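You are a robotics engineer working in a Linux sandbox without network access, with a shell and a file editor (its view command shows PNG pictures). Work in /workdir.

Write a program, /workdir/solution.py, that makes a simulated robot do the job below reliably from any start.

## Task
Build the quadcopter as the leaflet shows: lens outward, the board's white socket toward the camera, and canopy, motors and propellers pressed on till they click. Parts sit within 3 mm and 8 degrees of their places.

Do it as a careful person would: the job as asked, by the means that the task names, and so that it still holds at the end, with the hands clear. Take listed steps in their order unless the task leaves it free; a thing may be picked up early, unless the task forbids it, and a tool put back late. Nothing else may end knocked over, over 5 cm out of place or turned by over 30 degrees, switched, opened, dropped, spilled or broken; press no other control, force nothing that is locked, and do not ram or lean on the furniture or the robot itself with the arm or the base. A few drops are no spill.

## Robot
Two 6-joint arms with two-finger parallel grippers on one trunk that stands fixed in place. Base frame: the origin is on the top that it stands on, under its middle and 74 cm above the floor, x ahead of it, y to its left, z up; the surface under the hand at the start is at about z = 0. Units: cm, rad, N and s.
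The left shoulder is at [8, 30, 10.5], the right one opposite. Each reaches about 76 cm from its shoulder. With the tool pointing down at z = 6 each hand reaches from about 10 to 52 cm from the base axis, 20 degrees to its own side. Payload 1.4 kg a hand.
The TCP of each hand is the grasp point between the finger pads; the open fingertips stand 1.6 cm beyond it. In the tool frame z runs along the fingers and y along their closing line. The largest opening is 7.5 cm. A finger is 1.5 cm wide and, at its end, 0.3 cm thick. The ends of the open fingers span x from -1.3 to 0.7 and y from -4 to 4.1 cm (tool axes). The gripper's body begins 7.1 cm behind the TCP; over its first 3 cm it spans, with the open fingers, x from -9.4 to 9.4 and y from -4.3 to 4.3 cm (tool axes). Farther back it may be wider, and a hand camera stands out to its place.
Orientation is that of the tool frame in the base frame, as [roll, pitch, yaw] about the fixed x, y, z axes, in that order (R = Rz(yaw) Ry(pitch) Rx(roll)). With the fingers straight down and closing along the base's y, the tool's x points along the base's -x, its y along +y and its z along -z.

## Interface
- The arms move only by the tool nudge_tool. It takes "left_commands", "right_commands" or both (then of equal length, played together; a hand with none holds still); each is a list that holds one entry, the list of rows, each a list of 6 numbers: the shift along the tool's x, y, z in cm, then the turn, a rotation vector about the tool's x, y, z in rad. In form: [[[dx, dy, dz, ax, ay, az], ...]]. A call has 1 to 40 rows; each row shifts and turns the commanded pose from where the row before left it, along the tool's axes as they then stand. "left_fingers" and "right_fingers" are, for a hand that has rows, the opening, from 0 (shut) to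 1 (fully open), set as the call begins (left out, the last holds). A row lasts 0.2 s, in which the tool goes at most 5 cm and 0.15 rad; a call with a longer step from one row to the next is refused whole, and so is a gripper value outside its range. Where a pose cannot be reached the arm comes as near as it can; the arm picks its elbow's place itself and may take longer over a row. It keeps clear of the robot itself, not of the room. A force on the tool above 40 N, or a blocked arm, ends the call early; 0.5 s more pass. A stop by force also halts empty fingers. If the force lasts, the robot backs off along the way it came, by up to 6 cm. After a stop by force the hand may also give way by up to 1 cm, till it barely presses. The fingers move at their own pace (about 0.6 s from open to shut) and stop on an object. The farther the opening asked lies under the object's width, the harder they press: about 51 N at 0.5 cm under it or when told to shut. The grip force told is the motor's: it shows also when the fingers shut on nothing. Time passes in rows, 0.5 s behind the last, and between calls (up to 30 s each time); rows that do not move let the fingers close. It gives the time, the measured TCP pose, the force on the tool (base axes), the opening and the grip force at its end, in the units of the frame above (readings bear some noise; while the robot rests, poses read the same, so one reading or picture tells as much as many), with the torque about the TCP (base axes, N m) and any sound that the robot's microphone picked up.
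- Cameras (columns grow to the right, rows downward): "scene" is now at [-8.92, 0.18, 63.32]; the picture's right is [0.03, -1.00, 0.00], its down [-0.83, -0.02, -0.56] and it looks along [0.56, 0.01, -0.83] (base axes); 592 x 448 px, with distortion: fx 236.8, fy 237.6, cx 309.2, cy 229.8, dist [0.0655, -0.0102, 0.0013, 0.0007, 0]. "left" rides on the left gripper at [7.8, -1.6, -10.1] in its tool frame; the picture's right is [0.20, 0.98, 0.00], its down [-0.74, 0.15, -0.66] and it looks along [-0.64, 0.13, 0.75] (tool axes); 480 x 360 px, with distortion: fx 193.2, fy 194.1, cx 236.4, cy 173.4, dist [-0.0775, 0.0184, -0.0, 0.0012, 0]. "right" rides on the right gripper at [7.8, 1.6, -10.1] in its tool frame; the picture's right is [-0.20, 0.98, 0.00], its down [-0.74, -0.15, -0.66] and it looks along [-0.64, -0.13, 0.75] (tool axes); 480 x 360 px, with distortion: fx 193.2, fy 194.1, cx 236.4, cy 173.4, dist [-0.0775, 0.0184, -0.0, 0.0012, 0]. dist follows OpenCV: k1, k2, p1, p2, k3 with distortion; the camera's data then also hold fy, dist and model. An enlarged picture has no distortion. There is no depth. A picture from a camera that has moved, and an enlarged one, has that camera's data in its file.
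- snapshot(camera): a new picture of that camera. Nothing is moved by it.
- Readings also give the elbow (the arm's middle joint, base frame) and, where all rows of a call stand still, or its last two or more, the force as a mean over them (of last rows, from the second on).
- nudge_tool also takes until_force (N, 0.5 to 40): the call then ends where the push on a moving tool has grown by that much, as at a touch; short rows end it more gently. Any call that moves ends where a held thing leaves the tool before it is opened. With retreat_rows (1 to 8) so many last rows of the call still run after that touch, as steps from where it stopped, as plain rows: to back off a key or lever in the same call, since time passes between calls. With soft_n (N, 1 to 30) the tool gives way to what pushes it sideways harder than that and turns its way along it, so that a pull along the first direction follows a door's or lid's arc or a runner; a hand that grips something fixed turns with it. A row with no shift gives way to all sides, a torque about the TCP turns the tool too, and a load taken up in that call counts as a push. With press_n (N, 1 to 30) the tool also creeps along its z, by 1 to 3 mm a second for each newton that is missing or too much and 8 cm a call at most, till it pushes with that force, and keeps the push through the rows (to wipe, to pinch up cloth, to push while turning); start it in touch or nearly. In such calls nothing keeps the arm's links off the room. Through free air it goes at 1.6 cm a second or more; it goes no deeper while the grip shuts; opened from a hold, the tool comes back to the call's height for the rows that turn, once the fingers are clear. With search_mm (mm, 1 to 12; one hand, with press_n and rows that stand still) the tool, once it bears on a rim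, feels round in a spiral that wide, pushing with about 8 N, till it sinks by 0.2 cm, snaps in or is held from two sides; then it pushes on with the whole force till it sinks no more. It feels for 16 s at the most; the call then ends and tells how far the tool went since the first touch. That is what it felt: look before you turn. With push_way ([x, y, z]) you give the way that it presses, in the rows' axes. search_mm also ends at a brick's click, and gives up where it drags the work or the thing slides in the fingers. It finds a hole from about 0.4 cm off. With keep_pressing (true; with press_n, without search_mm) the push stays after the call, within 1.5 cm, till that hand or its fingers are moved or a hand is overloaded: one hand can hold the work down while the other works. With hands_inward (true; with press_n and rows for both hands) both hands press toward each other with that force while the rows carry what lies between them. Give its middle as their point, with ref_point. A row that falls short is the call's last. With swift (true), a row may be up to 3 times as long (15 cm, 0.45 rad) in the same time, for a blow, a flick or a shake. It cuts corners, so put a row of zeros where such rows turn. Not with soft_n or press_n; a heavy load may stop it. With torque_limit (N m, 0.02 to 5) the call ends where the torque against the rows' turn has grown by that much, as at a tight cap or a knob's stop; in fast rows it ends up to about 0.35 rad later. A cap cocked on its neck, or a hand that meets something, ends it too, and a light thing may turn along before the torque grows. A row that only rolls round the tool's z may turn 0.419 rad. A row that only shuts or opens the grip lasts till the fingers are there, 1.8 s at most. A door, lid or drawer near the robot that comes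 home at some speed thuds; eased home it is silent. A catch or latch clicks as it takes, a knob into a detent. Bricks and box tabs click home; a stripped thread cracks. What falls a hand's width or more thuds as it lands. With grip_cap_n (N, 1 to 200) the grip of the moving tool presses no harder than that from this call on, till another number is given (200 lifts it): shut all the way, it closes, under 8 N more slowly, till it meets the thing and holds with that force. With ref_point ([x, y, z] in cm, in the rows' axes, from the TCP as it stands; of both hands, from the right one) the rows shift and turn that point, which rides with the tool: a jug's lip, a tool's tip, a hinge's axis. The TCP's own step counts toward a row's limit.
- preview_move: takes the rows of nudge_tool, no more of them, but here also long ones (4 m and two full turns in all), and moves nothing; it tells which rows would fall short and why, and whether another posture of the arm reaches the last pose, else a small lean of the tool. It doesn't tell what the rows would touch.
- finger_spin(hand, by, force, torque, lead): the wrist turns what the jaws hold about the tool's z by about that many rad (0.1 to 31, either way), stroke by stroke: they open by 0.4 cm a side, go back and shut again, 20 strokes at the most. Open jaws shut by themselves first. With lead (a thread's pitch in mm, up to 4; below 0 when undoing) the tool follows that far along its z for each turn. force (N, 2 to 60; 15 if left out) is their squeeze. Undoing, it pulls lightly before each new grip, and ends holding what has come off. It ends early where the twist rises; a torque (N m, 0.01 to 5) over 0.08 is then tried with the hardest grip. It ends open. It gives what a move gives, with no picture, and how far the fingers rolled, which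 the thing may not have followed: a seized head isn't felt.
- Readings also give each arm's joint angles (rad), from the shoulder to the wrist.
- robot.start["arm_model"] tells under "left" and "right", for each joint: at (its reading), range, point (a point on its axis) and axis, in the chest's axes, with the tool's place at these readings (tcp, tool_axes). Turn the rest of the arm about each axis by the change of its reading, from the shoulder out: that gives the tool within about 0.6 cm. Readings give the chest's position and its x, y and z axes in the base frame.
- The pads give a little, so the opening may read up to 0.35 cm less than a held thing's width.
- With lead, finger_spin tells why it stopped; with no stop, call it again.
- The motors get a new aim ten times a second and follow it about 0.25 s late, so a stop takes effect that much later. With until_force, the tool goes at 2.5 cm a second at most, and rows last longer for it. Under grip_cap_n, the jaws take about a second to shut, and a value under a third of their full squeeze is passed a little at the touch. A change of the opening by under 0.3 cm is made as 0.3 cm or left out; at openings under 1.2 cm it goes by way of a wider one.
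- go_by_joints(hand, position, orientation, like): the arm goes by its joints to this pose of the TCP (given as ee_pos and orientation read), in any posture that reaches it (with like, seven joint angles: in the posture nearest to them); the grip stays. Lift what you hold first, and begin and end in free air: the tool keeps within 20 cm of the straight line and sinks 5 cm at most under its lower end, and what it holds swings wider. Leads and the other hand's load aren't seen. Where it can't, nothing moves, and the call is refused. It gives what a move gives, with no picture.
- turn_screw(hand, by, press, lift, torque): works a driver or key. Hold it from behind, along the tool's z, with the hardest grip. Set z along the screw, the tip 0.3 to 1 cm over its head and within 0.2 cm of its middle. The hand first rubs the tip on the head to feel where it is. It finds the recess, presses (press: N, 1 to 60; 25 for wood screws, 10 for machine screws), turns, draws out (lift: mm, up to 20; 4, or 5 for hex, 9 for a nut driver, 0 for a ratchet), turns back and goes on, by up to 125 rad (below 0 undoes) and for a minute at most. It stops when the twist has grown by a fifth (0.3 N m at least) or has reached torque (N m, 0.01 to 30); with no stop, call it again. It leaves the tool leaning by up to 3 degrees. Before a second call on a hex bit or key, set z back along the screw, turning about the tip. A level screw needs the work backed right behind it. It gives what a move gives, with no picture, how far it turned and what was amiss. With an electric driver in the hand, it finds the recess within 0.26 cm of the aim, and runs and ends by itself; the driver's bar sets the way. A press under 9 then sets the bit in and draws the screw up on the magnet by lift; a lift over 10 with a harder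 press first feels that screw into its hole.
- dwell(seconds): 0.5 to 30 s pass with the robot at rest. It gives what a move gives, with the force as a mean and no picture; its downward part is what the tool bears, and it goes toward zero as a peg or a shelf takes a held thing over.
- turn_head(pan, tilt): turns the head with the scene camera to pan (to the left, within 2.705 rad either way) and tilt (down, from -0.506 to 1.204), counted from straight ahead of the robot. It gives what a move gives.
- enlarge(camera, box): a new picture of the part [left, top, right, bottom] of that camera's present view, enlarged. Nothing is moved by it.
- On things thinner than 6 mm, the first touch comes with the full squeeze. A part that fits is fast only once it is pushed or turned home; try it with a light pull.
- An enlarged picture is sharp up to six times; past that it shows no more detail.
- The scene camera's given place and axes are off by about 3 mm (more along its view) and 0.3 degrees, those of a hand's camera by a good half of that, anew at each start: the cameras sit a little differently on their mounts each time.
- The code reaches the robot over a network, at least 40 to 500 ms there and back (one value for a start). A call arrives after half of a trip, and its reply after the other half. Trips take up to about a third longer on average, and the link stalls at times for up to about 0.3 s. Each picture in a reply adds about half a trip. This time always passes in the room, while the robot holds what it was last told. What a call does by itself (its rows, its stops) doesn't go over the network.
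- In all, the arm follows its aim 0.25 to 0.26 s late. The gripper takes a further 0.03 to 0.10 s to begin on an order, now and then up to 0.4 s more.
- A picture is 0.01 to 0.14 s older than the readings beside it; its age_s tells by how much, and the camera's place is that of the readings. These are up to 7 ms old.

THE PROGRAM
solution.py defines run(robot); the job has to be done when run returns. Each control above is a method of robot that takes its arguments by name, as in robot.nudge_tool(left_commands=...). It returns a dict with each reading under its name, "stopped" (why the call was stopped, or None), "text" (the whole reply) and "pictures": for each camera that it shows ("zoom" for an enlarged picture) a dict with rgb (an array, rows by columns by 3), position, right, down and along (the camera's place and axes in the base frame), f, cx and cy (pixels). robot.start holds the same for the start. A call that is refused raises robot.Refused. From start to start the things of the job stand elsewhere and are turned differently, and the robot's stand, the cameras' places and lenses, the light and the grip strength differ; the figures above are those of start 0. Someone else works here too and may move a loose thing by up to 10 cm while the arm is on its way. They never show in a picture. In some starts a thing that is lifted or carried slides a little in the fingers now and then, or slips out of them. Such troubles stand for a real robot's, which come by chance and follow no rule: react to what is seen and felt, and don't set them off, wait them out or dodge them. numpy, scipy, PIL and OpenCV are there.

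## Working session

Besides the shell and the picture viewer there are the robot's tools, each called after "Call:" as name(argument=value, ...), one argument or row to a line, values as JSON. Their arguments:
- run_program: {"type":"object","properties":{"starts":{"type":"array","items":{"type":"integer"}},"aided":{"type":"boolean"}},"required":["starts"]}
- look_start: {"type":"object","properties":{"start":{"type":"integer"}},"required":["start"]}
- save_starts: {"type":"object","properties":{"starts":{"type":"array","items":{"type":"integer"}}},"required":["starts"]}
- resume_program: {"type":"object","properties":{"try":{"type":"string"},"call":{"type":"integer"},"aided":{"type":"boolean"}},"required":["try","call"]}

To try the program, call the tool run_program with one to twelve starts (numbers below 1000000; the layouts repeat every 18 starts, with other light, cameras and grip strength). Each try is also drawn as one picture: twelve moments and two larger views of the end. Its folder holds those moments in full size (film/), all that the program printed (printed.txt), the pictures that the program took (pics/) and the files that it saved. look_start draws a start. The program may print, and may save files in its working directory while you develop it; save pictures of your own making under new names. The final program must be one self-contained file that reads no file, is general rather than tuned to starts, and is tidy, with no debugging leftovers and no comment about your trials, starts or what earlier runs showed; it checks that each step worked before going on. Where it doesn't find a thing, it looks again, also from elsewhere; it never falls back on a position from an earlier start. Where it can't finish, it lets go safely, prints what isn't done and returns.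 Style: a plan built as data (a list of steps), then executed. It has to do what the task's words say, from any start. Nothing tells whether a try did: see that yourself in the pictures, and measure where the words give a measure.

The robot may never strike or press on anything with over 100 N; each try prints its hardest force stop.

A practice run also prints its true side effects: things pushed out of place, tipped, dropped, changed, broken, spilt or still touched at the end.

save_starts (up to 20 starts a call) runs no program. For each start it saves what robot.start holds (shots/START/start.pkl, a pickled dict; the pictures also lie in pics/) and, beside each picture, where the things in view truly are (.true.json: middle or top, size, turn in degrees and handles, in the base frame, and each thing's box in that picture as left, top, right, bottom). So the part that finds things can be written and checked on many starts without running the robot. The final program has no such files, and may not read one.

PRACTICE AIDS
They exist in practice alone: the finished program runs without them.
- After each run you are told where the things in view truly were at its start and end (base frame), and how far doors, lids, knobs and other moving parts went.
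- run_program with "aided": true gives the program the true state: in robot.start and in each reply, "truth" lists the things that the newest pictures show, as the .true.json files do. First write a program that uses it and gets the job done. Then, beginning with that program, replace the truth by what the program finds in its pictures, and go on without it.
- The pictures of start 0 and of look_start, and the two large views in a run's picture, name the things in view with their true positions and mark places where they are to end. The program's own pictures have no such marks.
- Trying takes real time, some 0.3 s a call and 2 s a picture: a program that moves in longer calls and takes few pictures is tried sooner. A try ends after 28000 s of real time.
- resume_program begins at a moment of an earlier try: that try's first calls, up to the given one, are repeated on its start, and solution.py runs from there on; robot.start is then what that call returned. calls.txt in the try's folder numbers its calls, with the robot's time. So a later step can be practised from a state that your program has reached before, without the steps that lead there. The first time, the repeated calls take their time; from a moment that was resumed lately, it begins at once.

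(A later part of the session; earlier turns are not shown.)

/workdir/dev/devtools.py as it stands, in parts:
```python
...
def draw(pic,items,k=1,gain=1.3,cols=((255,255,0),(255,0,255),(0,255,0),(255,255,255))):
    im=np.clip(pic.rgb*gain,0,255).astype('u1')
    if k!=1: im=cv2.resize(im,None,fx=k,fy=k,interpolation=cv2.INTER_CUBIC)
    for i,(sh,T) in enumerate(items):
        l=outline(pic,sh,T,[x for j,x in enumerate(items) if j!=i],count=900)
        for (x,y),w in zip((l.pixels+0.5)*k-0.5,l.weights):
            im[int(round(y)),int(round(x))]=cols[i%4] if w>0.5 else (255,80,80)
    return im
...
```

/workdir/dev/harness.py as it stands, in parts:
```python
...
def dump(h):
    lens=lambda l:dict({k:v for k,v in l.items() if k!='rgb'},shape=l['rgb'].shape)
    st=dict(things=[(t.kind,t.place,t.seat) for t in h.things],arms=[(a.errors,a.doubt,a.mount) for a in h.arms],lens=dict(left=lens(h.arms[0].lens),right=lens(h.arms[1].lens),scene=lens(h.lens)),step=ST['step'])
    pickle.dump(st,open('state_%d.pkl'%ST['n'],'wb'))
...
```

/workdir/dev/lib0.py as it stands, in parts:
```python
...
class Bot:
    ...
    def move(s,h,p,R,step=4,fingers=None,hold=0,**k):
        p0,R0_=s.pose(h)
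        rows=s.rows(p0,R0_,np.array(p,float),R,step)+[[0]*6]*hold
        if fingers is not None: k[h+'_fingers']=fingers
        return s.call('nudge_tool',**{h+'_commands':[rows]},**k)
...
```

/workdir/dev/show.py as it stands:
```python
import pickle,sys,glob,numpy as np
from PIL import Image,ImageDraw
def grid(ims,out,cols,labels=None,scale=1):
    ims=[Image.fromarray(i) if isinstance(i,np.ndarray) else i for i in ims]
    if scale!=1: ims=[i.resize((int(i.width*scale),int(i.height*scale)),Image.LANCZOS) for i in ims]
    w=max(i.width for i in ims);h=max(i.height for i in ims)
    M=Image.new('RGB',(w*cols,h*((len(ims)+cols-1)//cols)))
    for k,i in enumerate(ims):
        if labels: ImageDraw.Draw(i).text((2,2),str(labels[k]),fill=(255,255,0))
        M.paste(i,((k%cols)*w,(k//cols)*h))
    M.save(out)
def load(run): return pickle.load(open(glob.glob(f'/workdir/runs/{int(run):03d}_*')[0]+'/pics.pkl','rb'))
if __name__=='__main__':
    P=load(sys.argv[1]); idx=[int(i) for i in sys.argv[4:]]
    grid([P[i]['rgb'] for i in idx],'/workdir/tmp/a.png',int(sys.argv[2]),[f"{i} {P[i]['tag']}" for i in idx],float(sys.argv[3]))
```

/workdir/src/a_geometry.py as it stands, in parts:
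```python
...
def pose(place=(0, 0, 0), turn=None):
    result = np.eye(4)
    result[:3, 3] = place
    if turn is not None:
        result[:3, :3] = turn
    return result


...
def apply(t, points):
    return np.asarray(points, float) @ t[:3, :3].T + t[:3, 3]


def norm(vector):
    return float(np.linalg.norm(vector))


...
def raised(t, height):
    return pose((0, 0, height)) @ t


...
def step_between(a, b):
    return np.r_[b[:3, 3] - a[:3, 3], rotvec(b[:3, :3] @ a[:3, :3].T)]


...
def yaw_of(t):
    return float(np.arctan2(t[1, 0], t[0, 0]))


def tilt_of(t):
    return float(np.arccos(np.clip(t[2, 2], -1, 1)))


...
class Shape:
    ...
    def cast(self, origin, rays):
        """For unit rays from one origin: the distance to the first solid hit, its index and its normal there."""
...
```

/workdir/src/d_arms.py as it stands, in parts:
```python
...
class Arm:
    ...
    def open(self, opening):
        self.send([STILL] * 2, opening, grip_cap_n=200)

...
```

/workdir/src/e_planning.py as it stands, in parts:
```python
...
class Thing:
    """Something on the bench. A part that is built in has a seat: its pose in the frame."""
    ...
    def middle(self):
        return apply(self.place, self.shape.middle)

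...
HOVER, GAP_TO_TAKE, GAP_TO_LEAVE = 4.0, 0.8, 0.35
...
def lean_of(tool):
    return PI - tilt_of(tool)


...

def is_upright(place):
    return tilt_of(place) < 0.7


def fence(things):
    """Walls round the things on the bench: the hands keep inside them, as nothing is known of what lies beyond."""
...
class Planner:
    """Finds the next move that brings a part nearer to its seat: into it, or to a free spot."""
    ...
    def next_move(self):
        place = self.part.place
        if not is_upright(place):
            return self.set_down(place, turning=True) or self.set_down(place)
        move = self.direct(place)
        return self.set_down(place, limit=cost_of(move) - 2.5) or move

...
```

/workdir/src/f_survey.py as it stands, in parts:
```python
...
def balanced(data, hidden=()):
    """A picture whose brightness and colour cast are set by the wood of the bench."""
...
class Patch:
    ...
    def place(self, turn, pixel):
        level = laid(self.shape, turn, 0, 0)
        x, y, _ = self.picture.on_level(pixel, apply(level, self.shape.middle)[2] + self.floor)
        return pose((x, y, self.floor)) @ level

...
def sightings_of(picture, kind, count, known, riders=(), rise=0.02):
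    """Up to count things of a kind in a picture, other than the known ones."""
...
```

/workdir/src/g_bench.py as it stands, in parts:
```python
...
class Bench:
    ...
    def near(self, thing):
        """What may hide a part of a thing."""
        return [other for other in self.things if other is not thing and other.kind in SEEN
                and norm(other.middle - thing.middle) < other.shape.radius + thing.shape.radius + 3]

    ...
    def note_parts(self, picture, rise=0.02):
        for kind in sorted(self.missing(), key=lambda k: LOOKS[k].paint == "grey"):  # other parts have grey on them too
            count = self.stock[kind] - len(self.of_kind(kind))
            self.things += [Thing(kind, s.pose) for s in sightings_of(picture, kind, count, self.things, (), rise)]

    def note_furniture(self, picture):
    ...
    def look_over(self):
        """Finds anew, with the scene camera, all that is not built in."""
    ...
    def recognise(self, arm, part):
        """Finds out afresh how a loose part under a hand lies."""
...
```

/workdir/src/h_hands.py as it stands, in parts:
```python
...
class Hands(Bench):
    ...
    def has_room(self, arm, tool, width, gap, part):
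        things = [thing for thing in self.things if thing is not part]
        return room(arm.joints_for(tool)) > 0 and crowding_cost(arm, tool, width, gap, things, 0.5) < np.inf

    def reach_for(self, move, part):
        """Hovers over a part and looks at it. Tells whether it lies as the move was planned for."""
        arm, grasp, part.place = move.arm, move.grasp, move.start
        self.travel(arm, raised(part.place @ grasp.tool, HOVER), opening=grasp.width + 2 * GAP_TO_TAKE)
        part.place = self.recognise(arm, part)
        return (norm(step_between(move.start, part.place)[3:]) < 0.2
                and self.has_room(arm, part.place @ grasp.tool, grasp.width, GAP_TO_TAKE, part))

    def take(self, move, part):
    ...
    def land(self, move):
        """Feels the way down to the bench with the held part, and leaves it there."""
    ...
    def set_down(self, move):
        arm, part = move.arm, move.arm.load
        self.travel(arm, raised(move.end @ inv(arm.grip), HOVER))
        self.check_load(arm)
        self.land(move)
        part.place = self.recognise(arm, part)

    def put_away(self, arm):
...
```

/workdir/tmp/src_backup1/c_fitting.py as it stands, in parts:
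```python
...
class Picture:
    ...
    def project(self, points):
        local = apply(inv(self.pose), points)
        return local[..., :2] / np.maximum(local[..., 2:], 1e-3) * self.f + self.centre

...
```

```bash
cd /workdir; cut -c1-260 runs/022_start40/log.txt | grep -v '^  #.*m0\.\|guess' | head -120; cat dev/plan_test.py; cat dev/devtools.py
```

```text
===== look over the bench step 0 call 0 wall 0
1 t2 L7  -> [25.60 30.01 32.76] F-1 -1 -1 w7.49 g0  
2 t4 R7  -> [25.81 -29.85 32.86] F-1 -1 -1 w7.49 g0  
rest 0.83
  #1 survey pla(23.4,-34.8,0.7) res(38.1,8.3,0.6) fra(18.1,-9.7,2.0) bat(40.5,19.7,0.8) boa(37.9,8.2,1.9) can(41.0,-29.8,1.2) mot(11.1,2.3,0.9L) mot(21.9,5.6,0.9L) mot(35.6,-0.6,0.9L) mot(45.5,10.3,0.9L) ora(32.1,-13.4,0.6) ora(23.1,-48.6,0.6L) blu(50.1,-43.8,
===== calibrate the left arm step 1 call 14 wall 35
15 t28 L13 {'left_fingers': 1.0} -> [16.90 -5.58 13.14] F-1 2 -1 w7.49 g0  
errors [-0.97 1.29 0.06 1.83 0.55 -1.19] [0.15 -0.17 0.01]
18 t32 L10 {'left_fingers': 1.0} -> [14.40 -9.75 10.03] F0 1 -0 w7.49 g0  
errors [-0.80 1.45 -0.30 2.24 0.80 -0.98] [0.25 -0.23 0.01]
20 t36 L17 {'left_fingers': 1.0} -> [19.52 -8.41 9.73] F-0 1 -1 w7.49 g0  
errors [-0.81 1.08 0.38 2.11 0.89 -0.88] [0.33 -0.34 0.02]
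22 t41 L19  -> [25.77 29.96 32.98] F0 -1 0 w7.49 g0  
===== calibrate the right arm step 2 call 23 wall 70
24 t44 R11 {'right_fingers': 1.0} -> [16.76 -12.57 13.12] F-0 -1 1 w7.49 g0  
errors [3.59 -0.76 0.54 -3.60 0.46 -2.02] [-0.12 -0.00 -0.02]
27 t47 R9 {'right_fingers': 1.0} -> [20.04 -14.10 9.54] F-0 -0 0 w7.49 g0  
errors [2.89 -0.41 0.36 -3.82 0.06 -2.86] [-0.47 -0.05 -0.02]
29 t52 R18 {'right_fingers': 1.0} -> [15.95 -10.99 9.06] F0 0 -0 w7.49 g0  
errors [2.63 -0.35 0.24 -3.79 0.03 -3.11] [-0.62 -0.10 -0.01]
31 t54 R9  -> [25.63 -30.11 32.89] F-0 -1 -0 w7.49 g0  
===== look for hidden parts step 3 call 32 wall 87
===== battery into its tray step 4 call 32 wall 87
MOVE left False 6.01 6.01 1.64
33 t58 L10 {'left_fingers': 0.55} -> [40.55 19.49 6.75] F0 -0 0 w4.10 g0  
MOVE left False 0.49 0.02 4.33
35 t59 L1 {'left_fingers': 0.55} -> [40.16 19.78 6.23] F-1 1 -1 w4.10 g0  
Trouble no battery is within reach
37 t62 L2 {'grip_cap_n': 200, 'left_fingers': 0.65} -> [40.15 19.83 6.18] F-1 -0 -1 w4.90 g0  
38 t63 L3  -> [40.13 19.80 10.07] F1 0 0 w4.90 g0  
39 t65 L10  -> [25.41 30.02 32.70] F-1 -1 0 w4.90 g0  
  #14 survey res(38.1,8.3,0.6) fra(18.1,-9.7,2.0) pla(23.4,-34.8,0.7) bat(40.5,19.7,0.8) boa(37.9,8.2,1.9) can(41.0,-29.7,1.2) mot(11.1,2.3,0.9L) mot(21.9,5.6,0.9L) mot(35.6,-0.6,0.9L) mot(45.5,10.4,0.9L) ora(32.1,-13.4,0.5) ora(23.1,-48.5,0.7L) blu(50.1,-43.8
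MOVE left False 6.01 6.01 1.64
52 t88 L10 {'left_fingers': 0.55} -> [40.43 19.21 7.13] F-1 0 -0 w4.10 g0  
Trouble no battery is within reach
54 t90 L2 {'grip_cap_n': 200, 'left_fingers': 0.65} -> [40.43 19.19 7.08] F-1 -0 -0 w4.90 g0  
55 t91 L3  -> [40.54 19.19 10.86] F-0 0 -0 w4.90 g0  
56 t94 L10  -> [25.74 29.93 33.15] F1 -0 0 w4.90 g0  
  #16 survey res(38.1,8.3,0.6) fra(18.1,-9.7,2.0) pla(23.4,-34.8,0.7) bat(40.5,19.7,0.8) boa(38.0,8.2,1.9) can(41.0,-29.7,1.2) mot(11.1,2.3,0.9L) mot(21.9,5.6,0.9L) mot(35.6,-0.6,0.9L) mot(45.5,10.3,0.9L) ora(32.1,-13.4,0.6) ora(23.1,-48.5,0.7L) blu(50.1,-43.8
MOVE left False 6.01 6.01 1.64
69 t118 L10 {'left_fingers': 0.55} -> [40.47 19.57 6.86] F0 1 -0 w4.10 g0  
Trouble no battery is within reach
71 t120 L2 {'grip_cap_n': 200, 'left_fingers': 0.65} -> [40.40 19.52 6.75] F-1 0 0 w4.90 g0  
72 t122 L3  -> [40.59 19.43 10.46] F0 -0 0 w4.90 g0  
73 t124 L10  -> [25.58 30.33 33.26] F-0 0 1 w4.90 g0  
  #18 survey res(38.1,8.3,0.6) fra(18.1,-9.7,2.0) pla(23.4,-34.8,0.7) bat(40.5,19.7,0.8) boa(38.0,8.2,1.9) can(41.0,-29.7,1.2) mot(11.1,2.3,0.9L) mot(21.9,5.6,0.9L) mot(35.6,-0.6,0.9L) mot(45.5,10.3,0.9L) ora(32.1,-13.4,0.6) ora(23.1,-48.5,0.6L) blu(50.1,-43.8
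MOVE left False 6.01 6.01 1.64
86 t149 L10 {'left_fingers': 0.55} -> [40.49 19.11 6.70] F0 -1 0 w4.10 g0  
MOVE left False 0.55 0.02 4.30
88 t151 L1 {'left_fingers': 0.55} -> [40.20 19.81 6.29] F-1 1 -1 w4.10 g0  
Trouble no battery is within reach
90 t153 L2 {'grip_cap_n': 200, 'left_fingers': 0.65} -> [40.13 19.88 6.18] F1 -0 1 w4.90 g0  
91 t154 L3  -> [40.14 19.90 10.01] F0 -0 0 w4.90 g0  
92 t157 L10  -> [25.64 29.79 33.17] F-1 0 1 w4.90 g0  
  #21 survey res(38.1,8.3,0.6) fra(18.1,-9.7,2.0) pla(23.4,-34.8,0.7) bat(40.5,19.7,0.8) boa(38.0,8.2,1.9) can(41.0,-29.7,1.2) mot(11.1,2.3,0.9L) mot(21.9,5.6,0.9L) mot(35.6,-0.6,0.9L) mot(45.5,10.3,0.9L) ora(32.1,-13.4,0.6) ora(23.1,-48.6,0.6L) blu(50.1,-43.8
MOVE left False 6.01 6.01 1.64
105 t182 L10 {'left_fingers': 0.55} -> [40.47 19.45 6.96] F0 0 -1 w4.10 g0  
Trouble no battery is within reach
107 t184 L2 {'grip_cap_n': 200, 'left_fingers': 0.65} -> [40.53 19.50 6.85] F0 -0 -0 w4.90 g0  
108 t185 L3  -> [40.58 19.51 10.71] F0 -0 -1 w4.90 g0  
109 t188 L10  -> [25.66 30.11 32.96] F0 -0 1 w4.90 g0  
  #23 survey res(38.1,8.3,0.6) fra(18.1,-9.7,2.0) pla(23.4,-34.8,0.7) bat(40.5,19.7,0.8) boa(38.0,8.2,1.9) can(41.0,-29.7,1.2) mot(11.1,2.3,0.9L) mot(21.9,5.6,0.9L) mot(35.6,-0.6,0.9L) mot(45.5,10.3,0.9L) ora(32.1,-13.4,0.6) ora(23.1,-48.5,0.7L) blu(50.1,-43.8
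MOVE left False 6.01 6.01 1.64
122 t209 L10 {'left_fingers': 0.55} -> [40.66 19.27 7.04] F-2 1 -1 w4.10 g0  
MOVE left False 0.55 0.02 4.25
124 t210 L1 {'left_fingers': 0.55} -> [40.06 19.85 6.24] F-2 0 0 w4.10 g0  
Trouble no battery is within reach
126 t212 L2 {'grip_cap_n': 200, 'left_fingers': 0.65} -> [40.01 19.94 6.12] F1 -1 -1 w4.90 g0  
127 t214 L3  -> [39.90 19.99 9.99] F-0 -0 -0 w4.90 g0  
128 t216 L10  -> [25.80 29.72 33.14] F0 -0 1 w4.90 g0  
  #26 survey res(38.1,8.3,0.6) fra(18.1,-9.7,2.0) pla(23.4,-34.8,0.7) bat(40.5,19.7,0.8) boa(38.0,8.2,1.9) can(41.0,-29.7,1.2) mot(11.1,2.3,0.9L) mot(21.9,5.6,0.9L) mot(35.6,-0.6,0.9L) mot(45.5,10.3,0.9L) ora(32.1,-13.4,0.6) ora(23.1,-48.5,0.6L) blu(50.1,-43.8
MOVE left False 6.01 6.01 1.64
141 t242 L10 {'left_fingers': 0.55} -> [40.39 19.57 7.05] F0 -1 0 w4.10 g0  
Trouble no battery is within reach
143 t244 L2 {'grip_cap_n': 200, 'left_fingers': 0.65} -> [40.34 19.57 7.01] F1 -1 1 w4.90 g0  
144 t245 L3  -> [40.42 19.55 10.61] F-1 -0 -0 w4.90 g0  
145 t248 L10  -> [25.77 29.92 33.11] F0 -2 -1 w4.90 g0  
  #28 survey res(38.1,8.3,0.6) fra(18.1,-9.7,2.0) pla(23.4,-34.8,0.7) bat(40.5,19.7,0.8) boa(38.0,8.2,1.9) can(41.0,-29.7,1.2) mot(11.1,2.3,0.9L) mot(21.9,5.6,0.9L) mot(35.6,-0.6,0.9L) mot(45.5,10.4,0.9L) ora(32.1,-13.4,0.6) ora(23.1,-48.5,0.6L) blu(50.1,-43.8
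MOVE left False 6.01 6.01 1.64
158 t279 L10 {'left_fingers': 0.55} -> [40.38 19.42 6.93] F0 -1 -1 w4.10 g0  
Trouble no battery is within reach
160 t281 L2 {'grip_cap_n': 200, 'left_fingers': 0.65} -> [40.35 19.40 6.88] F-0 0 0 w4.90 g0  
161 t282 L3  -> [40.43 19.46 10.57] F0 -0 -1 w4.90 g0  
162 t285 L10  -> [25.88 30.05 33.15] F0 0 1 w4.90 g0  
import sys; sys.path.insert(0,'/workdir/dev')
from devtools import *
import time
SEATS=[('battery',[pose((0,0,1.5))]),('board',[pose((0,0,3.46))]),('canopy',[pose((0,0,3.19))]),('camera',[pose((0,POCKET,1.5))])]+[('motor',[pose((sx*CUP,sy*CUP,1.5))]) for sx,sy in CORNERS]+[('orange' if sx==sy else 'blue',[pose((sx*CUP,sy*CUP,3.7))]) for sx,sy in CORNERS]
class R: start={}
def mk(side):
    a=Arm(R,side,None); return a
arms=[mk('left'),mk('right')]
for s in map(int,sys.argv[1:]):
    things=[Thing(k,T) for k,T in map(truth_pose,truth_list(s)) if k]+[Thing('robot',pose())]
    fr=[t for t in things if t.kind=='frame'][0]; t0=time.time(); out=[]
    for kind,seats in SEATS:
        c=[t for t in things if t.kind==kind and t.seat is None]
        if not c: out.append(kind[:3]+' missing'); continue
        p=min(c,key=lambda t:norm(t.middle-apply(fr.place,seats[0][:3,3]))); o=kind[:3]
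        for n in range(5):
            m=Planner(arms,p,[fr.place@x for x in seats],things).next_move()
            if m is None: o+=' NONE(%.0f,%.0f)'%tuple(p.middle[:2]); break
            o+=' %s%s%.0f/%.0f[%.1f]'%(m.arm.side[0].upper(),'' if m.rest is None else '~',np.degrees(lean_of(m.start@m.grasp.tool)),np.degrees(lean_of(m.end@m.grasp.tool)),m.cost)
            p.place=m.end if m.rest is None else m.rest
            if m.rest is None: break
        p.place=fr.place@seats[0]; p.seat=seats[0]; out.append(o)
    print(s,'%.0fs'%(time.time()-t0),'; '.join(out),flush=True)
import glob, pickle, json, sys
def loadsrc(ns, upto='z'):
    for f in sorted(glob.glob('/workdir/src/*.py')):
        if f.split('/')[-1][0]<=upto: exec(compile(open(f).read(),f,'exec'),ns)
loadsrc(globals())
from show import grid, load
np.set_printoptions(precision=3,suppress=True,linewidth=170)
def draw(pic,items,k=1,gain=1.3,cols=((255,255,0),(255,0,255),(0,255,0),(255,255,255))):
    im=np.clip(pic.rgb*gain,0,255).astype('u1')
    if k!=1: im=cv2.resize(im,None,fx=k,fy=k,interpolation=cv2.INTER_CUBIC)
    for i,(sh,T) in enumerate(items):
        l=outline(pic,sh,T,[x for j,x in enumerate(items) if j!=i],count=900)
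        for (x,y),w in zip((l.pixels+0.5)*k-0.5,l.weights):
            im[int(round(y)),int(round(x))]=cols[i%4] if w>0.5 else (255,80,80)
    return im
def filepic(path):
    j=json.load(open(path.replace('.png','.json'))); j['rgb']=cv2.imread(path)[:,:,::-1].copy(); return j
def fitparams(build,params,free,groups,iters=4,reach=(6,4,3,3),verbose=True,sig=0.3,doubt=(1,1,1,.1,.1,.1)):
    """groups: list of [pictures, pose, others]; joint fit of poses and params"""
    P=dict(params)
    for it in range(iters):
        keys=set(G[4] if len(G)>4 else None for G in groups); B_=lambda Q:{k:(build(Q) if k is None else build(Q,k)) for k in keys}
        SH=B_(P); n=len(free); H=np.eye(n)/sig**2; g=-np.array([P[k]-params[k] for k in free])/sig**2
        SH2=[]
        for k in free:
            Q=dict(P);Q[k]+=0.004;SH2.append(B_(Q))
        for G in groups:
            key=G[4] if len(G)>4 else None; sh=SH[key]; sh2=[x[key] for x in SH2]
            pics,T=G[0],G[1]; oth=G[2] if len(G)>2 else ()
            f=fit_edges(pics,sh,T,np.array(G[3] if len(G)>3 else doubt),oth,reaches=(reach[it],),count=900);G[1]=T=f.pose
            Js=[];ws=[];rs=[]
            for p in pics:
                l=outline(p,sh,T,oth,900)
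                if not len(l.points): continue
                off,st=edge_candidates(p,l,reach[it])
                v=st*np.exp(-0.5*(off/(reach[it]/2.2))**2);su=v.sum(1)
                loc=apply(inv(T),l.points)
                # which edge each point lies on
                A=sh.ends[:,0];B=sh.ends[:,1]-A
                t=np.clip(np.einsum('nek,ek->ne',loc[:,None]-A,B)/(B*B).sum(1),0,1)
                e=np.linalg.norm(A+t[...,None]*B-loc[:,None],axis=2).argmin(1); t=t[np.arange(len(e)),e]
                Jp=np.zeros((len(e),n))
                for i,s2 in enumerate(sh2):
                    d=np.zeros((len(e),3))
                    for o in np.unique(sh.owner[e]):
                        m=sh.owner[e]==o; c=s2.solids[o].corners
                        for end,wt in((0,1-t[m]),(1,t[m])):
                            X=sh.ends[e[m],end]; d[m]+=wt[:,None]*(c[np.linalg.norm(X[:,None]-c,axis=2).argmin(1)]-X)
                    Jp[:,i]=((p.project(apply(T,loc+d))-l.pixels)*l.normals).sum(1)/0.004
                Js.append(np.c_[slopes(p,l,T[:3,3]),Jp]);ws.append(l.weights*su/(su+.15));rs.append((v*off).sum(1)/(su+1e-9))
            J=np.vstack(Js);w=np.concatenate(ws);r=np.concatenate(rs)
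            A=J.T@(J*w[:,None]);b=J.T@(w*r);A[:6,:6]+=np.diag(1/np.square(G[3] if len(G)>3 else doubt))
            K=A[6:,:6]@np.linalg.inv(A[:6,:6]);H+=A[6:,6:]-K@A[:6,6:];g+=b[6:]-K@b[:6]
            if verbose and it==iters-1: print('match %.2f rms %.2f'%(f.match,np.sqrt((w*r*r).sum()/w.sum())),end='; ')
        d=np.linalg.solve(H,g)
        for k,x in zip(free,d):P[k]+=x
    sd=np.sqrt(np.diag(np.linalg.inv(H)))
    if verbose: print('\n'+', '.join('%s=%.3f(%.3f)'%(k,P[k],s) for k,s in zip(free,sd)))
    return P

def toolpose(p,h):
    st=p['state']; return pose(st[h+'_ee_pos'],Rotation.from_euler('xyz',st[h+'_orientation']).as_matrix())

NAMES={'quadcopter frame':'frame','flight battery':'battery','flight board':'board','flight camera':'camera','quadcopter motor':'motor','orange propeller':'orange','blue propeller':'blue','white canopy':'canopy','board rest':'rest','propeller board':'plank','quadcopter leaflet':'leaflet'}
def truth_pose(t):
    k=NAMES.get(t['name']); c=np.array(t['centre'],float); yaw=np.radians(t['yaw'])
    if k is None: return None,None
    if k=='motor' and t['tilt']>45:
        R=rot_z(yaw)@rot_y(PI/2); return k,pose(c-R@[0,0,1.5],R)
    if k=='leaflet': yaw+=PI/2
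    z=t['foot_top_z'][0] if t['tilt']<2 else c[2]-t['size'][2]/2
    if k=='camera': c=c+rot_z(yaw)@[0,0.45,0]
    return k,pose([c[0],c[1],z],rot_z(yaw))
def truth_list(s):
    t=[]
    for h in('scene','left','right'):
        for x in json.load(open(f'/workdir/shots/{s}/pics/000_{h}.true.json'))['things']:
            if not any(y['centre']==x['centre'] and y['name']==x['name'] for y in t): t.append(x)
    return t
def loadfit(run,n):
    d=pickle.load(open(glob.glob(f'/workdir/runs/{int(run):03d}_*' if str(run).isdigit() else f'/workdir/runs/{run}')[0]+'/fits/%04d.pkl'%n,'rb'))
    P=d['pose']; p=Picture(dict(rgb=cv2.imdecode(d['jpg'],1),f=d['f'],cx=d['centre'][0]+.5,cy=d['centre'][1]+.5,position=P[:3,3],right=P[:3,0],down=P[:3,1],along=P[:3,2]))
    if d['tool'] is not None: p.hidden=[(finger_shape(round(d['width'],2)),d['tool'])]
    d['others']=[(SHAPES[k],T) for k,T in d['others'] if k]; return p,d
```

```bash
cd /workdir; cut -c1-200 runs/022_start40/log.txt | sed -n '/battery into/,/Trouble/p'; cat dev/sf.py; ls runs/022_start40/fits | head -30 | tr '\n' ' '; python3 - <<'E'
import json
for t in json.load(open('/workdir/shots/4/pics/000_scene.true.json'))['things']: print(t['name'],t['centre'],t['yaw'],t['tilt'])
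E
```

```text
===== battery into its tray step 4 call 32 wall 87
MOVE left False 6.01 6.01 1.64
33 t58 L10 {'left_fingers': 0.55} -> [40.55 19.49 6.75] F0 -0 0 w4.10 g0  
guess battery 0.95 0.94 0.96 [39.83 20.41 -0.51] yaw32 tilt0
guess battery 0.39 0.28 0.49 [39.45 20.30 0.00] yaw142 tilt91
  #12 recognise battery m0.95 n0 [-0.66 0.72 -0.52] [0.37 -0.66 179.93]
MOVE left False 0.49 0.02 4.33
35 t59 L1 {'left_fingers': 0.55} -> [40.16 19.78 6.23] F-1 1 -1 w4.10 g0  
guess battery 0.90 0.84 0.97 [39.73 20.47 -0.52] yaw32 tilt1
guess battery 0.36 0.23 0.49 [39.37 20.35 -0.02] yaw125 tilt90
  #13 recognise battery m0.90 n0 [-0.09 0.06 -0.00] [1.06 -1.53 179.91]
Trouble no battery is within reach
import sys,glob; sys.path.insert(0,'/workdir/dev')
from show import grid
from PIL import Image
d=glob.glob(f'/workdir/runs/{int(sys.argv[1]):03d}_*')[0]
def f(i): return d+'/fits/%04d.jpg'%int(i) if i.isdigit() else glob.glob(d+'/pics/%03d_*.png'%int(i[1:]))[0]
grid([Image.open(f(i)).convert('RGB') for i in sys.argv[4:]],'/workdir/tmp/a.png',int(sys.argv[2]),sys.argv[4:],float(sys.argv[3]))
0001.jpg 0001.pkl 0002.jpg 0002.pkl 0003.jpg 0003.pkl 0004.jpg 0004.pkl 0005.jpg 0005.pkl 0006.jpg 0006.pkl 0007.jpg 0007.pkl 0008.jpg 0008.pkl 0009.jpg 0009.pkl 0010.jpg 0010.pkl 0011.jpg 0011.pkl 0012.jpg 0012.pkl 0013.jpg 0013.pkl 0014.jpg 0014.pkl 0015.jpg 0015.pkl quadcopter frame [18.0, -9.3, 2.0] 98.0 0
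flight battery [40.2, 20.0, 0.8] -148.0 0
flight board [37.7, 8.6, 1.9] -61.0 0
flight camera [28.3, 4.4, 1.2] -114.0 0
quadcopter motor [11.0, 2.6, 0.9] -41.0 90
quadcopter motor [45.1, 10.7, 0.9] -150.0 90
quadcopter motor [21.8, 5.9, 0.9] 174.0 90
quadcopter motor [35.3, -0.2, 0.9] 175.0 90
blue propeller [44.5, -15.4, 0.6] 122.0 0
orange propeller [31.9, -13.0, 0.6] -85.0 0
blue propeller [49.8, -43.1, 0.6] -14.0 0
white canopy [40.7, -29.2, 1.3] -64.0 0
propeller board [23.1, -34.1, 0.8] -64.0 0
board rest [37.7, 8.6, 0.7] -61.0 0
quadcopter leaflet [60.9, -10.0, 13.3] -90.0 0
scrap tray [18.8, 56.5, 1.1] -90.0 0
```

```bash
cd /workdir; cat dev/survey_test.py dev/st.sh dev/lg.sh; ls tmp | tr '\n' ' '; free -m; nproc
```

```text
import sys,time; sys.path.insert(0,'/workdir/dev')
import devtools as D
from devtools import *
cv2.setNumThreads(1)
G=[]
D.log=lambda *a: G.append(a)
STOCK=dict(frame=1,plank=1,board=1,battery=1,canopy=1,motor=4,orange=2,blue=2,camera=1)
def one(s):
    d=pickle.load(open(f'/workdir/tmp/mos{s}.pkl','rb')); t0=time.time(); p=balanced(d['m']); out=[]
    truth=[(k,T,t) for t in d['truth']+[x for x in truth_list(s%18) if 'leaflet' in x['name']][:1] for k,T in [truth_pose(t)] if k]
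    known=[Thing('robot',pose())]; L=leaflet_in(p); known.append(Thing('leaflet',L)); TL=[T for k,T,t in truth if k=='leaflet']
    out.append('leaf %s'%(np.r_[L[:2,3]-TL[0][:2,3],np.degrees(wrap(yaw_of(L)-yaw_of(TL[0]),PI))].round(1) if TL else None))
    for kind,n in STOCK.items():
        if kind=='board':
            r=rest_under(p,sightings_of(p,'board',1,known)[0].pose); out.append('res m%.2f'%G[-1][1]); known+=[Thing('rest',r)]*(r is not None)
        G.clear(); t1=time.time(); S=sightings_of(p,kind,n+(kind in KINDS),known); 
        if len(S)<n: out.append('MISSING '+kind)
        if len(S)>n: out.append('extra %s %.2f at %s'%(kind,S[n].score,S[n].pose[:2,3].round()))
        worst=[0,0,9,9]
        for x in S[:n]:
            th=Thing(kind,x.pose); c=[(norm(np.array(t['centre'])[:2]-th.middle[:2]),T,t) for k,T,t in truth if k==kind]
            if not c: out.append('notruth '+kind); known.append(th); continue
            e,T,t=min(c,key=lambda a:a[0]); per={'plank':2,'rest':2,'frame':1}.get(kind) or KINDS[kind].turns
            a=min(np.degrees(norm(rotvec(x.pose[:3,:3]@rot_z(2*PI*k/per)@T[:3,:3].T))) for k in range(per))
            if kind=='motor': a=np.degrees(np.arccos(np.clip(x.pose[:3,2]@T[:3,2],-1,1)))
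            if t['tilt']>2 and kind!='motor': out.append('(tilt %d est %d z %.1f/%.1f)'%(t['tilt'],np.degrees(tilt_of(x.pose)),t['centre'][2],th.middle[2])); a=np.degrees(abs(wrap(yaw_of(x.pose)-yaw_of(T),PI)))
            alt=[.5*(g[3]+g[4]) for g in G if norm(g[5][:3,3]-x.pose[:3,3])<4 and min(norm(rotvec(g[5][:3,:3]@rot_z(2*PI*k/per)@x.pose[:3,:3].T)) for k in range(per))>0.6]
            worst=[max(worst[0],e),max(worst[1],a),min(worst[2],x.score),min(worst[3],x.score-max(alt+[0]))]; known.append(th)
        out.append('%s%s %.1f %.0f s%.2f m%.2f'%('!!' if worst[0]>1.2 or worst[1]>12 else '',kind[:3],*worst))
    return '%d %.0fs '%(s,time.time()-t0)+'|'.join(out)
if __name__=='__main__':
    from multiprocessing import Pool
    for r in Pool(2).imap(one,list(map(int,sys.argv[1:])) or range(18,36)): print(r,flush=True)
OMP_NUM_THREADS=1 OPENBLAS_NUM_THREADS=1 python3 dev/survey_test.py $2 | python3 -c "
import sys,re
for l in sys.stdin:
    p=l.strip().split('|'); print(p[0],'|'.join(x for x in p[1:] if x[:3] in 'ext MIS $1'.split() or x[:2]=='!!'))"
#!/bin/bash
# usage: lg.sh RUN [from-pattern] ; compact log
f=$(ls -d /workdir/runs/$(printf %03d $1)_*)/log.txt
sed -n "/${2:-=====}/,${3:-\$}p" $f | grep -v "slide 0.0[0-2]" | grep -v "refit frame" | sed "s/'//g; s/grip_cap_n/cap/; s/left_fingers/f/; s/right_fingers/f/" | cut -c1-140
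FQ.pkl GQ.pkl Ts.pkl a.png b.png c.png fits fr.pkl log.txt m.py m1.py mos18.pkl mos19.pkl mos20.pkl mos21.pkl mos22.pkl mos23.pkl mos24.pkl mos25.pkl mos26.pkl mos27.pkl mos28.pkl mos29.pkl mos30.pkl mos31.pkl mos32.pkl mos33.pkl mos34.pkl mos35.pkl p1.txt p2.txt poses.pkl s1.py s2.py s3.py s4.py s5.py s6.py src_backup1 v011.pkl v1.py v2.py v3.py                total        used        free      shared  buff/cache   available
Mem:            3984         318        3582          13         306        3666
Swap:              0           0           0
2
```

```bash
cd /workdir; python3 - <<'E'
import re
p='src/e_planning.py'; s=open(p).read()
s=s.replace('''def is_upright(place):''','''def grounded(part, place, things):
    """A part's pose, raised or lowered onto what it lies on: a single camera is unsure of heights."""
    above, floor = np.r_[apply(place, part.shape.middle)[:2], 10], 0.0
    for thing in things:
        if thing.kind in ("frame", "plank", "rest") or thing.seat is not None:
            floor = max(floor, 10 - thing.shape.cast(apply(inv(thing.place), above), -thing.place[2:3, :3])[0][0])
    return raised(place, floor - apply(place, part.shape.outer)[:, 2].min())


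def is_upright(place):''')
open(p,'w').write(s)
p='src/h_hands.py'; s=open(p).read()
s=s.replace('''        part.place = self.recognise(arm, part)
        return (norm(step_between(move.start, part.place)[3:]) < 0.2
                and self.has_room(arm, part.place @ grasp.tool, grasp.width, GAP_TO_TAKE, part))
''','''        seen = self.recognise(arm, part)
        part.place = grounded(part, seen, self.near(part))
        if (norm(step_between(move.start, seen)[3:]) > 0.2
                or not self.has_room(arm, part.place @ grasp.tool, grasp.width, GAP_TO_TAKE, part)):
            return False
        part.place = seen
        return True
''')
s=s.replace('''        self.land(move)
        part.place = self.recognise(arm, part)
''','''        self.land(move)
        part.place = grounded(part, self.recognise(arm, part), self.near(part))
''')
open(p,'w').write(s)
p='src/g_bench.py'; s=open(p).read()
s=s.replace('''            self.things += [Thing(kind, s.pose) for s in sightings_of(picture, kind, count, self.things, (), rise)]
''','''            for sighting in sightings_of(picture, kind, count, self.things, (), rise):
                part = Thing(kind, sighting.pose)
                part.place = grounded(part, part.place, self.things)
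                self.things.append(part)
''')
open(p,'w').write(s)
E
cat > dev/plan_test.py <<'E'
import sys,time,os; sys.path.insert(0,'/workdir/dev')
import devtools as D
from devtools import *
cv2.setNumThreads(1)
D.log=lambda *a: None
STOCK=Counter(step.arguments[0] for step in PLAN if step.action is Job.build)
class R: start={}
def layout(s):
    f=f'/workdir/tmp/lay{s}.pkl'
    if not os.path.exists(f):
        d=pickle.load(open(f'/workdir/tmp/mos{s}.pkl','rb')); p=balanced(d['m'])
        b=Job.__new__(Job); b.stock=STOCK; b.things=[Thing('robot',pose())]; b.frame=None; b.arms=[]; b.overview=lambda:p
        b.look_over(); pickle.dump([(t.kind,t.place) for t in b.things if t.kind!='fence'],open(f,'wb'))
    things=[Thing(k,T) for k,T in pickle.load(open(f,'rb'))]
    return things+[Thing('fence',pose(),fence(things))]
def one(s):
    things=layout(s); arms=[Arm(R,side,None) for side in SIDES]
    fr=[t for t in things if t.kind=='frame'][0]; t0=time.time(); out=[]
    for st in PLAN:
        if st.action is not Job.build: continue
        kind,seat=st.arguments[0],pose(st.arguments[1])
        c=[t for t in things if t.kind==kind and t.seat is None]
        if not c: out.append(kind[:3]+' missing'); continue
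        p=min(c,key=lambda t:(not is_upright(t.place),norm(t.middle-apply(fr.place,seat[:3,3])))); o=kind[:3]
        for n in range(5):
            m=Planner(arms,p,fr.place@seat,things).next_move()
            if m is None: o+=' NONE(%.0f,%.0f)'%tuple(p.middle[:2]); break
            o+=' %s%s%.0f/%.0f[%.0f]'%(m.arm.side[0].upper(),'' if m.rest is None else '~',np.degrees(lean_of(m.start@m.grasp.tool)),np.degrees(lean_of(m.end@m.grasp.tool)),m.cost)
            p.place=m.end if m.rest is None else m.rest
            if m.rest is None: break
        p.place=fr.place@seat; p.seat=seat; out.append(o)
    return '%d (%.0f,%.0f) %.0fs '%(s%18,*fr.place[:2,3],time.time()-t0)+'; '.join(out)
if __name__=='__main__':
    from multiprocessing import Pool
    for r in Pool(2).imap(one,[18+int(a) for a in sys.argv[1:]] or range(18,36)): print(r,flush=True)
E
export OMP_NUM_THREADS=1 OPENBLAS_NUM_THREADS=1; time python3 dev/plan_test.py
```

```text
0 (31,11) 44s bat L0/0[6]; boa L0/0[1]; can L6/6[2]; cam L18/18[3]; mot L~36/37[7] L0/0[1]; mot R~36/37[8] L0/0[1]; mot L~0/0[7] L~42/37[7] L0/0[2]; mot L~0/0[7] L~42/37[6] L0/0[1]; ora L1/0[3]; blu L0/0[3]; ora NONE(45,3); blu R~1/0[8] L0/0[3]
1 (22,7) 29s bat L6/6[1]; boa L0/0[1]; can L18/18[2]; cam L0/0[1]; mot L~42/37[6] L0/0[1]; mot L~24/43[7] L0/0[1]; mot L~42/37[7] L0/0[1]; mot L~0/0[7] L~42/37[5] L0/0[1]; ora L1/0[3]; blu R1/0[2]; ora R1/0[3]; blu R18/18[5]
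2 (17,-3) 40s bat L6/6[1]; boa L0/0[2]; can R0/0[1]; cam L0/0[1]; mot R~0/0[7] L~42/37[6] R0/0[1]; mot R~30/43[7] L0/0[1]; mot L~42/37[6] L0/0[1]; mot L~30/43[7] L0/0[1]; ora R1/0[2]; blu R0/0[4]; ora R6/6[3]; blu R4/0[2]
3 (21,16) 40s bat L6/6[1]; boa L0/0[2]; can L0/0[1]; cam L~0/0[3] L0/0[1]; mot L~0/0[7] L~42/37[6] L0/0[1]; mot L~24/43[7] L0/0[1]; mot L~24/43[6] L0/0[1]; mot L~42/37[6] L0/0[1]; ora L6/6[4]; blu L18/18[5]; ora L0/0[2]; blu R6/6[6]
4 (18,-9) 17s bat L6/6[2]; boa L0/0[2]; can R0/0[1]; cam R0/0[1]; mot R~36/37[7] R0/0[1]; mot L~42/37[6] L0/0[1]; mot R~24/43[11] L0/0[1]; mot L~42/37[7] R6/6[1]; ora R1/0[2]; blu R1/0[3]; ora NONE(23,-47); blu R~6/6[10] R6/6[4]
5 (28,1) 35s bat L6/6[2]; boa L0/0[2]; can L18/18[3]; cam L6/6[2]; mot R~6/6[7] R~42/37[6] R0/0[1]; mot L~42/37[6] L0/0[1]; mot L~24/43[8] L0/0[1]; mot L~42/37[7] L0/0[1]; ora R7/6[4]; blu L1/0[3]; ora R2/0[3]; blu R1/0[2]
6 (27,-3) 29s bat L6/6[1]; boa L0/0[2]; can R0/0[1]; cam L12/12[2]; mot L~24/43[10] L0/0[1]; mot L~24/43[7] L0/0[1]; mot L~24/43[8] R0/0[2]; mot L~30/30[10] R~42/37[6] L0/0[1]; ora L1/0[3]; blu R1/0[3]; ora R1/0[3]; blu R18/18[6]
7 (15,-0) 37s bat L6/6[2]; boa L0/0[2]; can R6/6[2]; cam L18/18[3]; mot L~24/24[8] L~42/37[5] L0/0[1]; mot R~42/37[7] R0/0[1]; mot L~42/37[7] L0/0[2]; mot L~30/43[7] L0/0[1]; ora L1/0[2]; blu R2/0[2]; ora R1/0[2]; blu R1/0[3]
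8 (40,-3) 27s bat L12/12[3]; boa L18/18[4]; can R12/12[2]; cam L6/6[2]; mot L~36/37[7] L0/0[1]; mot L~24/43[10] R0/0[1]; mot L~36/37[11] L30/30[5]; mot L~0/0[6] L~42/37[6] L12/12[2]; ora L1/0[3]; blu R1/0[3]; ora R18/18[7]; blu R18/18[6]
9 (18,2) 15s bat L6/6[1]; boa L0/0[2]; can R0/0[1]; cam L18/18[5]; mot R~30/43[9] R0/0[1]; mot R~30/37[7] R0/0[1]; mot R~36/37[7] R0/0[1]; mot L~24/43[11] L0/0[1]; ora R~37/36[13] L0/0[2]; blu R11/12[5]; ora R0/0[3]; blu R6/6[3]
10 (15,-3) 38s bat L6/6[1]; boa L0/0[2]; can R0/0[1]; cam R12/12[2]; mot L~30/43[8] R0/0[1]; mot R~24/43[11] R0/0[1]; mot R~6/6[8] L~42/37[6] L0/0[1]; mot R~36/37[8] R0/0[1]; ora R1/0[2]; blu R2/0[3]; ora R17/18[7]; blu R17/18[5]
11 (17,3) 15s bat L6/6[1]; boa L0/0[2]; can R0/0[1]; cam R12/12[3]; mot R~24/43[12] L0/0[1]; mot L~30/37[9] L0/0[1]; mot L~30/43[6] L0/0[1]; mot L~30/43[7] L0/0[1]; ora R1/0[2]; blu R6/6[4]; ora L1/0[3]; blu R0/0[2]
12 (25,-3) 15s bat L6/6[2]; boa L0/0[2]; can R12/12[2]; cam L6/6[1]; mot R~30/37[8] R0/0[2]; mot L~42/37[6] L0/0[1]; mot L~24/43[8] L0/0[1]; mot L~42/37[6] L0/0[1]; ora R1/0[3]; blu L12/12[5]; ora NONE(34,-36); blu R1/0[2]
13 (33,15) 49s bat L6/6[1]; boa L0/0[2]; can L24/24[3]; cam L24/24[4]; mot NONE(18,26); mot L~0/0[6] L~42/37[5] L0/0[1]; mot L~18/18[9] R~42/37[8] L0/0[1]; mot L~42/37[6] L0/0[1]; ora L1/0[2]; blu L7/0[4]; ora L12/12[5]; blu R~6/6[9] L0/0[2]
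14 (36,-7) 13s bat R6/6[1]; boa L18/18[3]; can R6/6[2]; cam R24/24[4]; mot R~42/37[7] L0/0[1]; mot R~36/37[6] R0/0[1]; mot R~42/37[8] R0/0[2]; mot L~42/37[7] R12/12[2]; ora R3/0[3]; blu R20/18[5]; ora R5/6[4]; blu R11/12[4]
15 (39,8) 30s bat L6/6[2]; boa L0/0[2]; can R24/24[4]; cam R30/30[7]; mot L~42/37[7] L12/12[2]; mot L~6/6[8] L~42/37[6] L6/6[1]; mot L~36/37[8] L0/0[1]; mot L~36/43[7] L0/0[1]; ora L5/6[4]; blu L5/0[4]; ora R~13/12[8] L0/0[3]; blu L1/0[3]
16 (18,5) 58s bat L6/6[2]; boa L0/0[1]; can R6/6[2]; cam L12/12[2]; mot L~0/0[6] L~30/43[5] L0/0[1]; mot L~30/43[5] L0/0[1]; mot R~0/0[6] R~42/37[5] R0/0[1]; mot L~30/37[8] L0/0[1]; ora R5/6[5]; blu R1/0[3]; ora R6/6[3]; blu R1/0[3]
17 (31,9) 34s bat L6/6[1]; boa L0/0[2]; can R12/12[2]; cam L~0/0[4] L12/12[2]; mot L~0/0[6] L~42/37[5] L0/0[1]; mot R~42/37[6] L0/0[1]; mot L~24/43[11] L0/0[2]; mot L~42/37[6] L0/0[1]; ora L18/0[3]; blu L0/0[3]; ora L1/0[4]; blu R31/30[8]
real	6m59.099s
user	12m47.647s
sys	0m3.194s
```

```bash
cd /workdir; cat > dev/none.py <<'E'
import sys; sys.path.insert(0,'/workdir/dev')
from plan_test import *
from PIL import Image
ims=[]
for s,x,y in [(0,45,3),(4,23,-47),(12,34,-36),(13,18,26)]:
    things=layout(18+s); p=balanced(pickle.load(open(f'/workdir/tmp/mos{18+s}.pkl','rb'))['m'])
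    t=min([t for t in things if t.kind in KINDS],key=lambda t:norm(t.middle[:2]-(x,y)))
    print(s,t.kind,t.middle,np.degrees(tilt_of(t.place)),np.degrees(yaw_of(t.place)),[(o.kind,o.middle.round(1)) for o in things if o.kind!='fence' and norm(o.middle-t.middle)<14 and o is not t])
    im=draw(p,[t.body for t in things if t.kind in SEEN],gain=1.1); c=p.project(t.middle).astype(int)
    im=np.pad(im,((150,150),(150,150),(0,0)))[c[1]:c[1]+300,c[0]:c[0]+300]; ims.append(Image.fromarray(im))
grid(ims,'/workdir/tmp/a.png',2,['0','4','12','13'],1.6)
E
python3 dev/none.py
```

```text
0 orange [44.507  2.533  0.733] 15.758818346006255 131.9198140315818 [('canopy', array([46.3, 13.5,  1.2]))]
4 orange [ 23.465 -47.493   0.779] 87.24215485644116 -9.905617090856282 [('plank', array([ 23.6, -33.6,   0.7]))]
12 orange [ 34.415 -36.293   0.577] 2.1728342594264403 13.971843922521606 [('plank', array([ 33. , -24.8,   0.7]))]
13 motor [17.846 26.473  0.904] 90.00043481489936 -110.61582745710162 [('battery', array([20.3, 37.3,  0.8]))]
```

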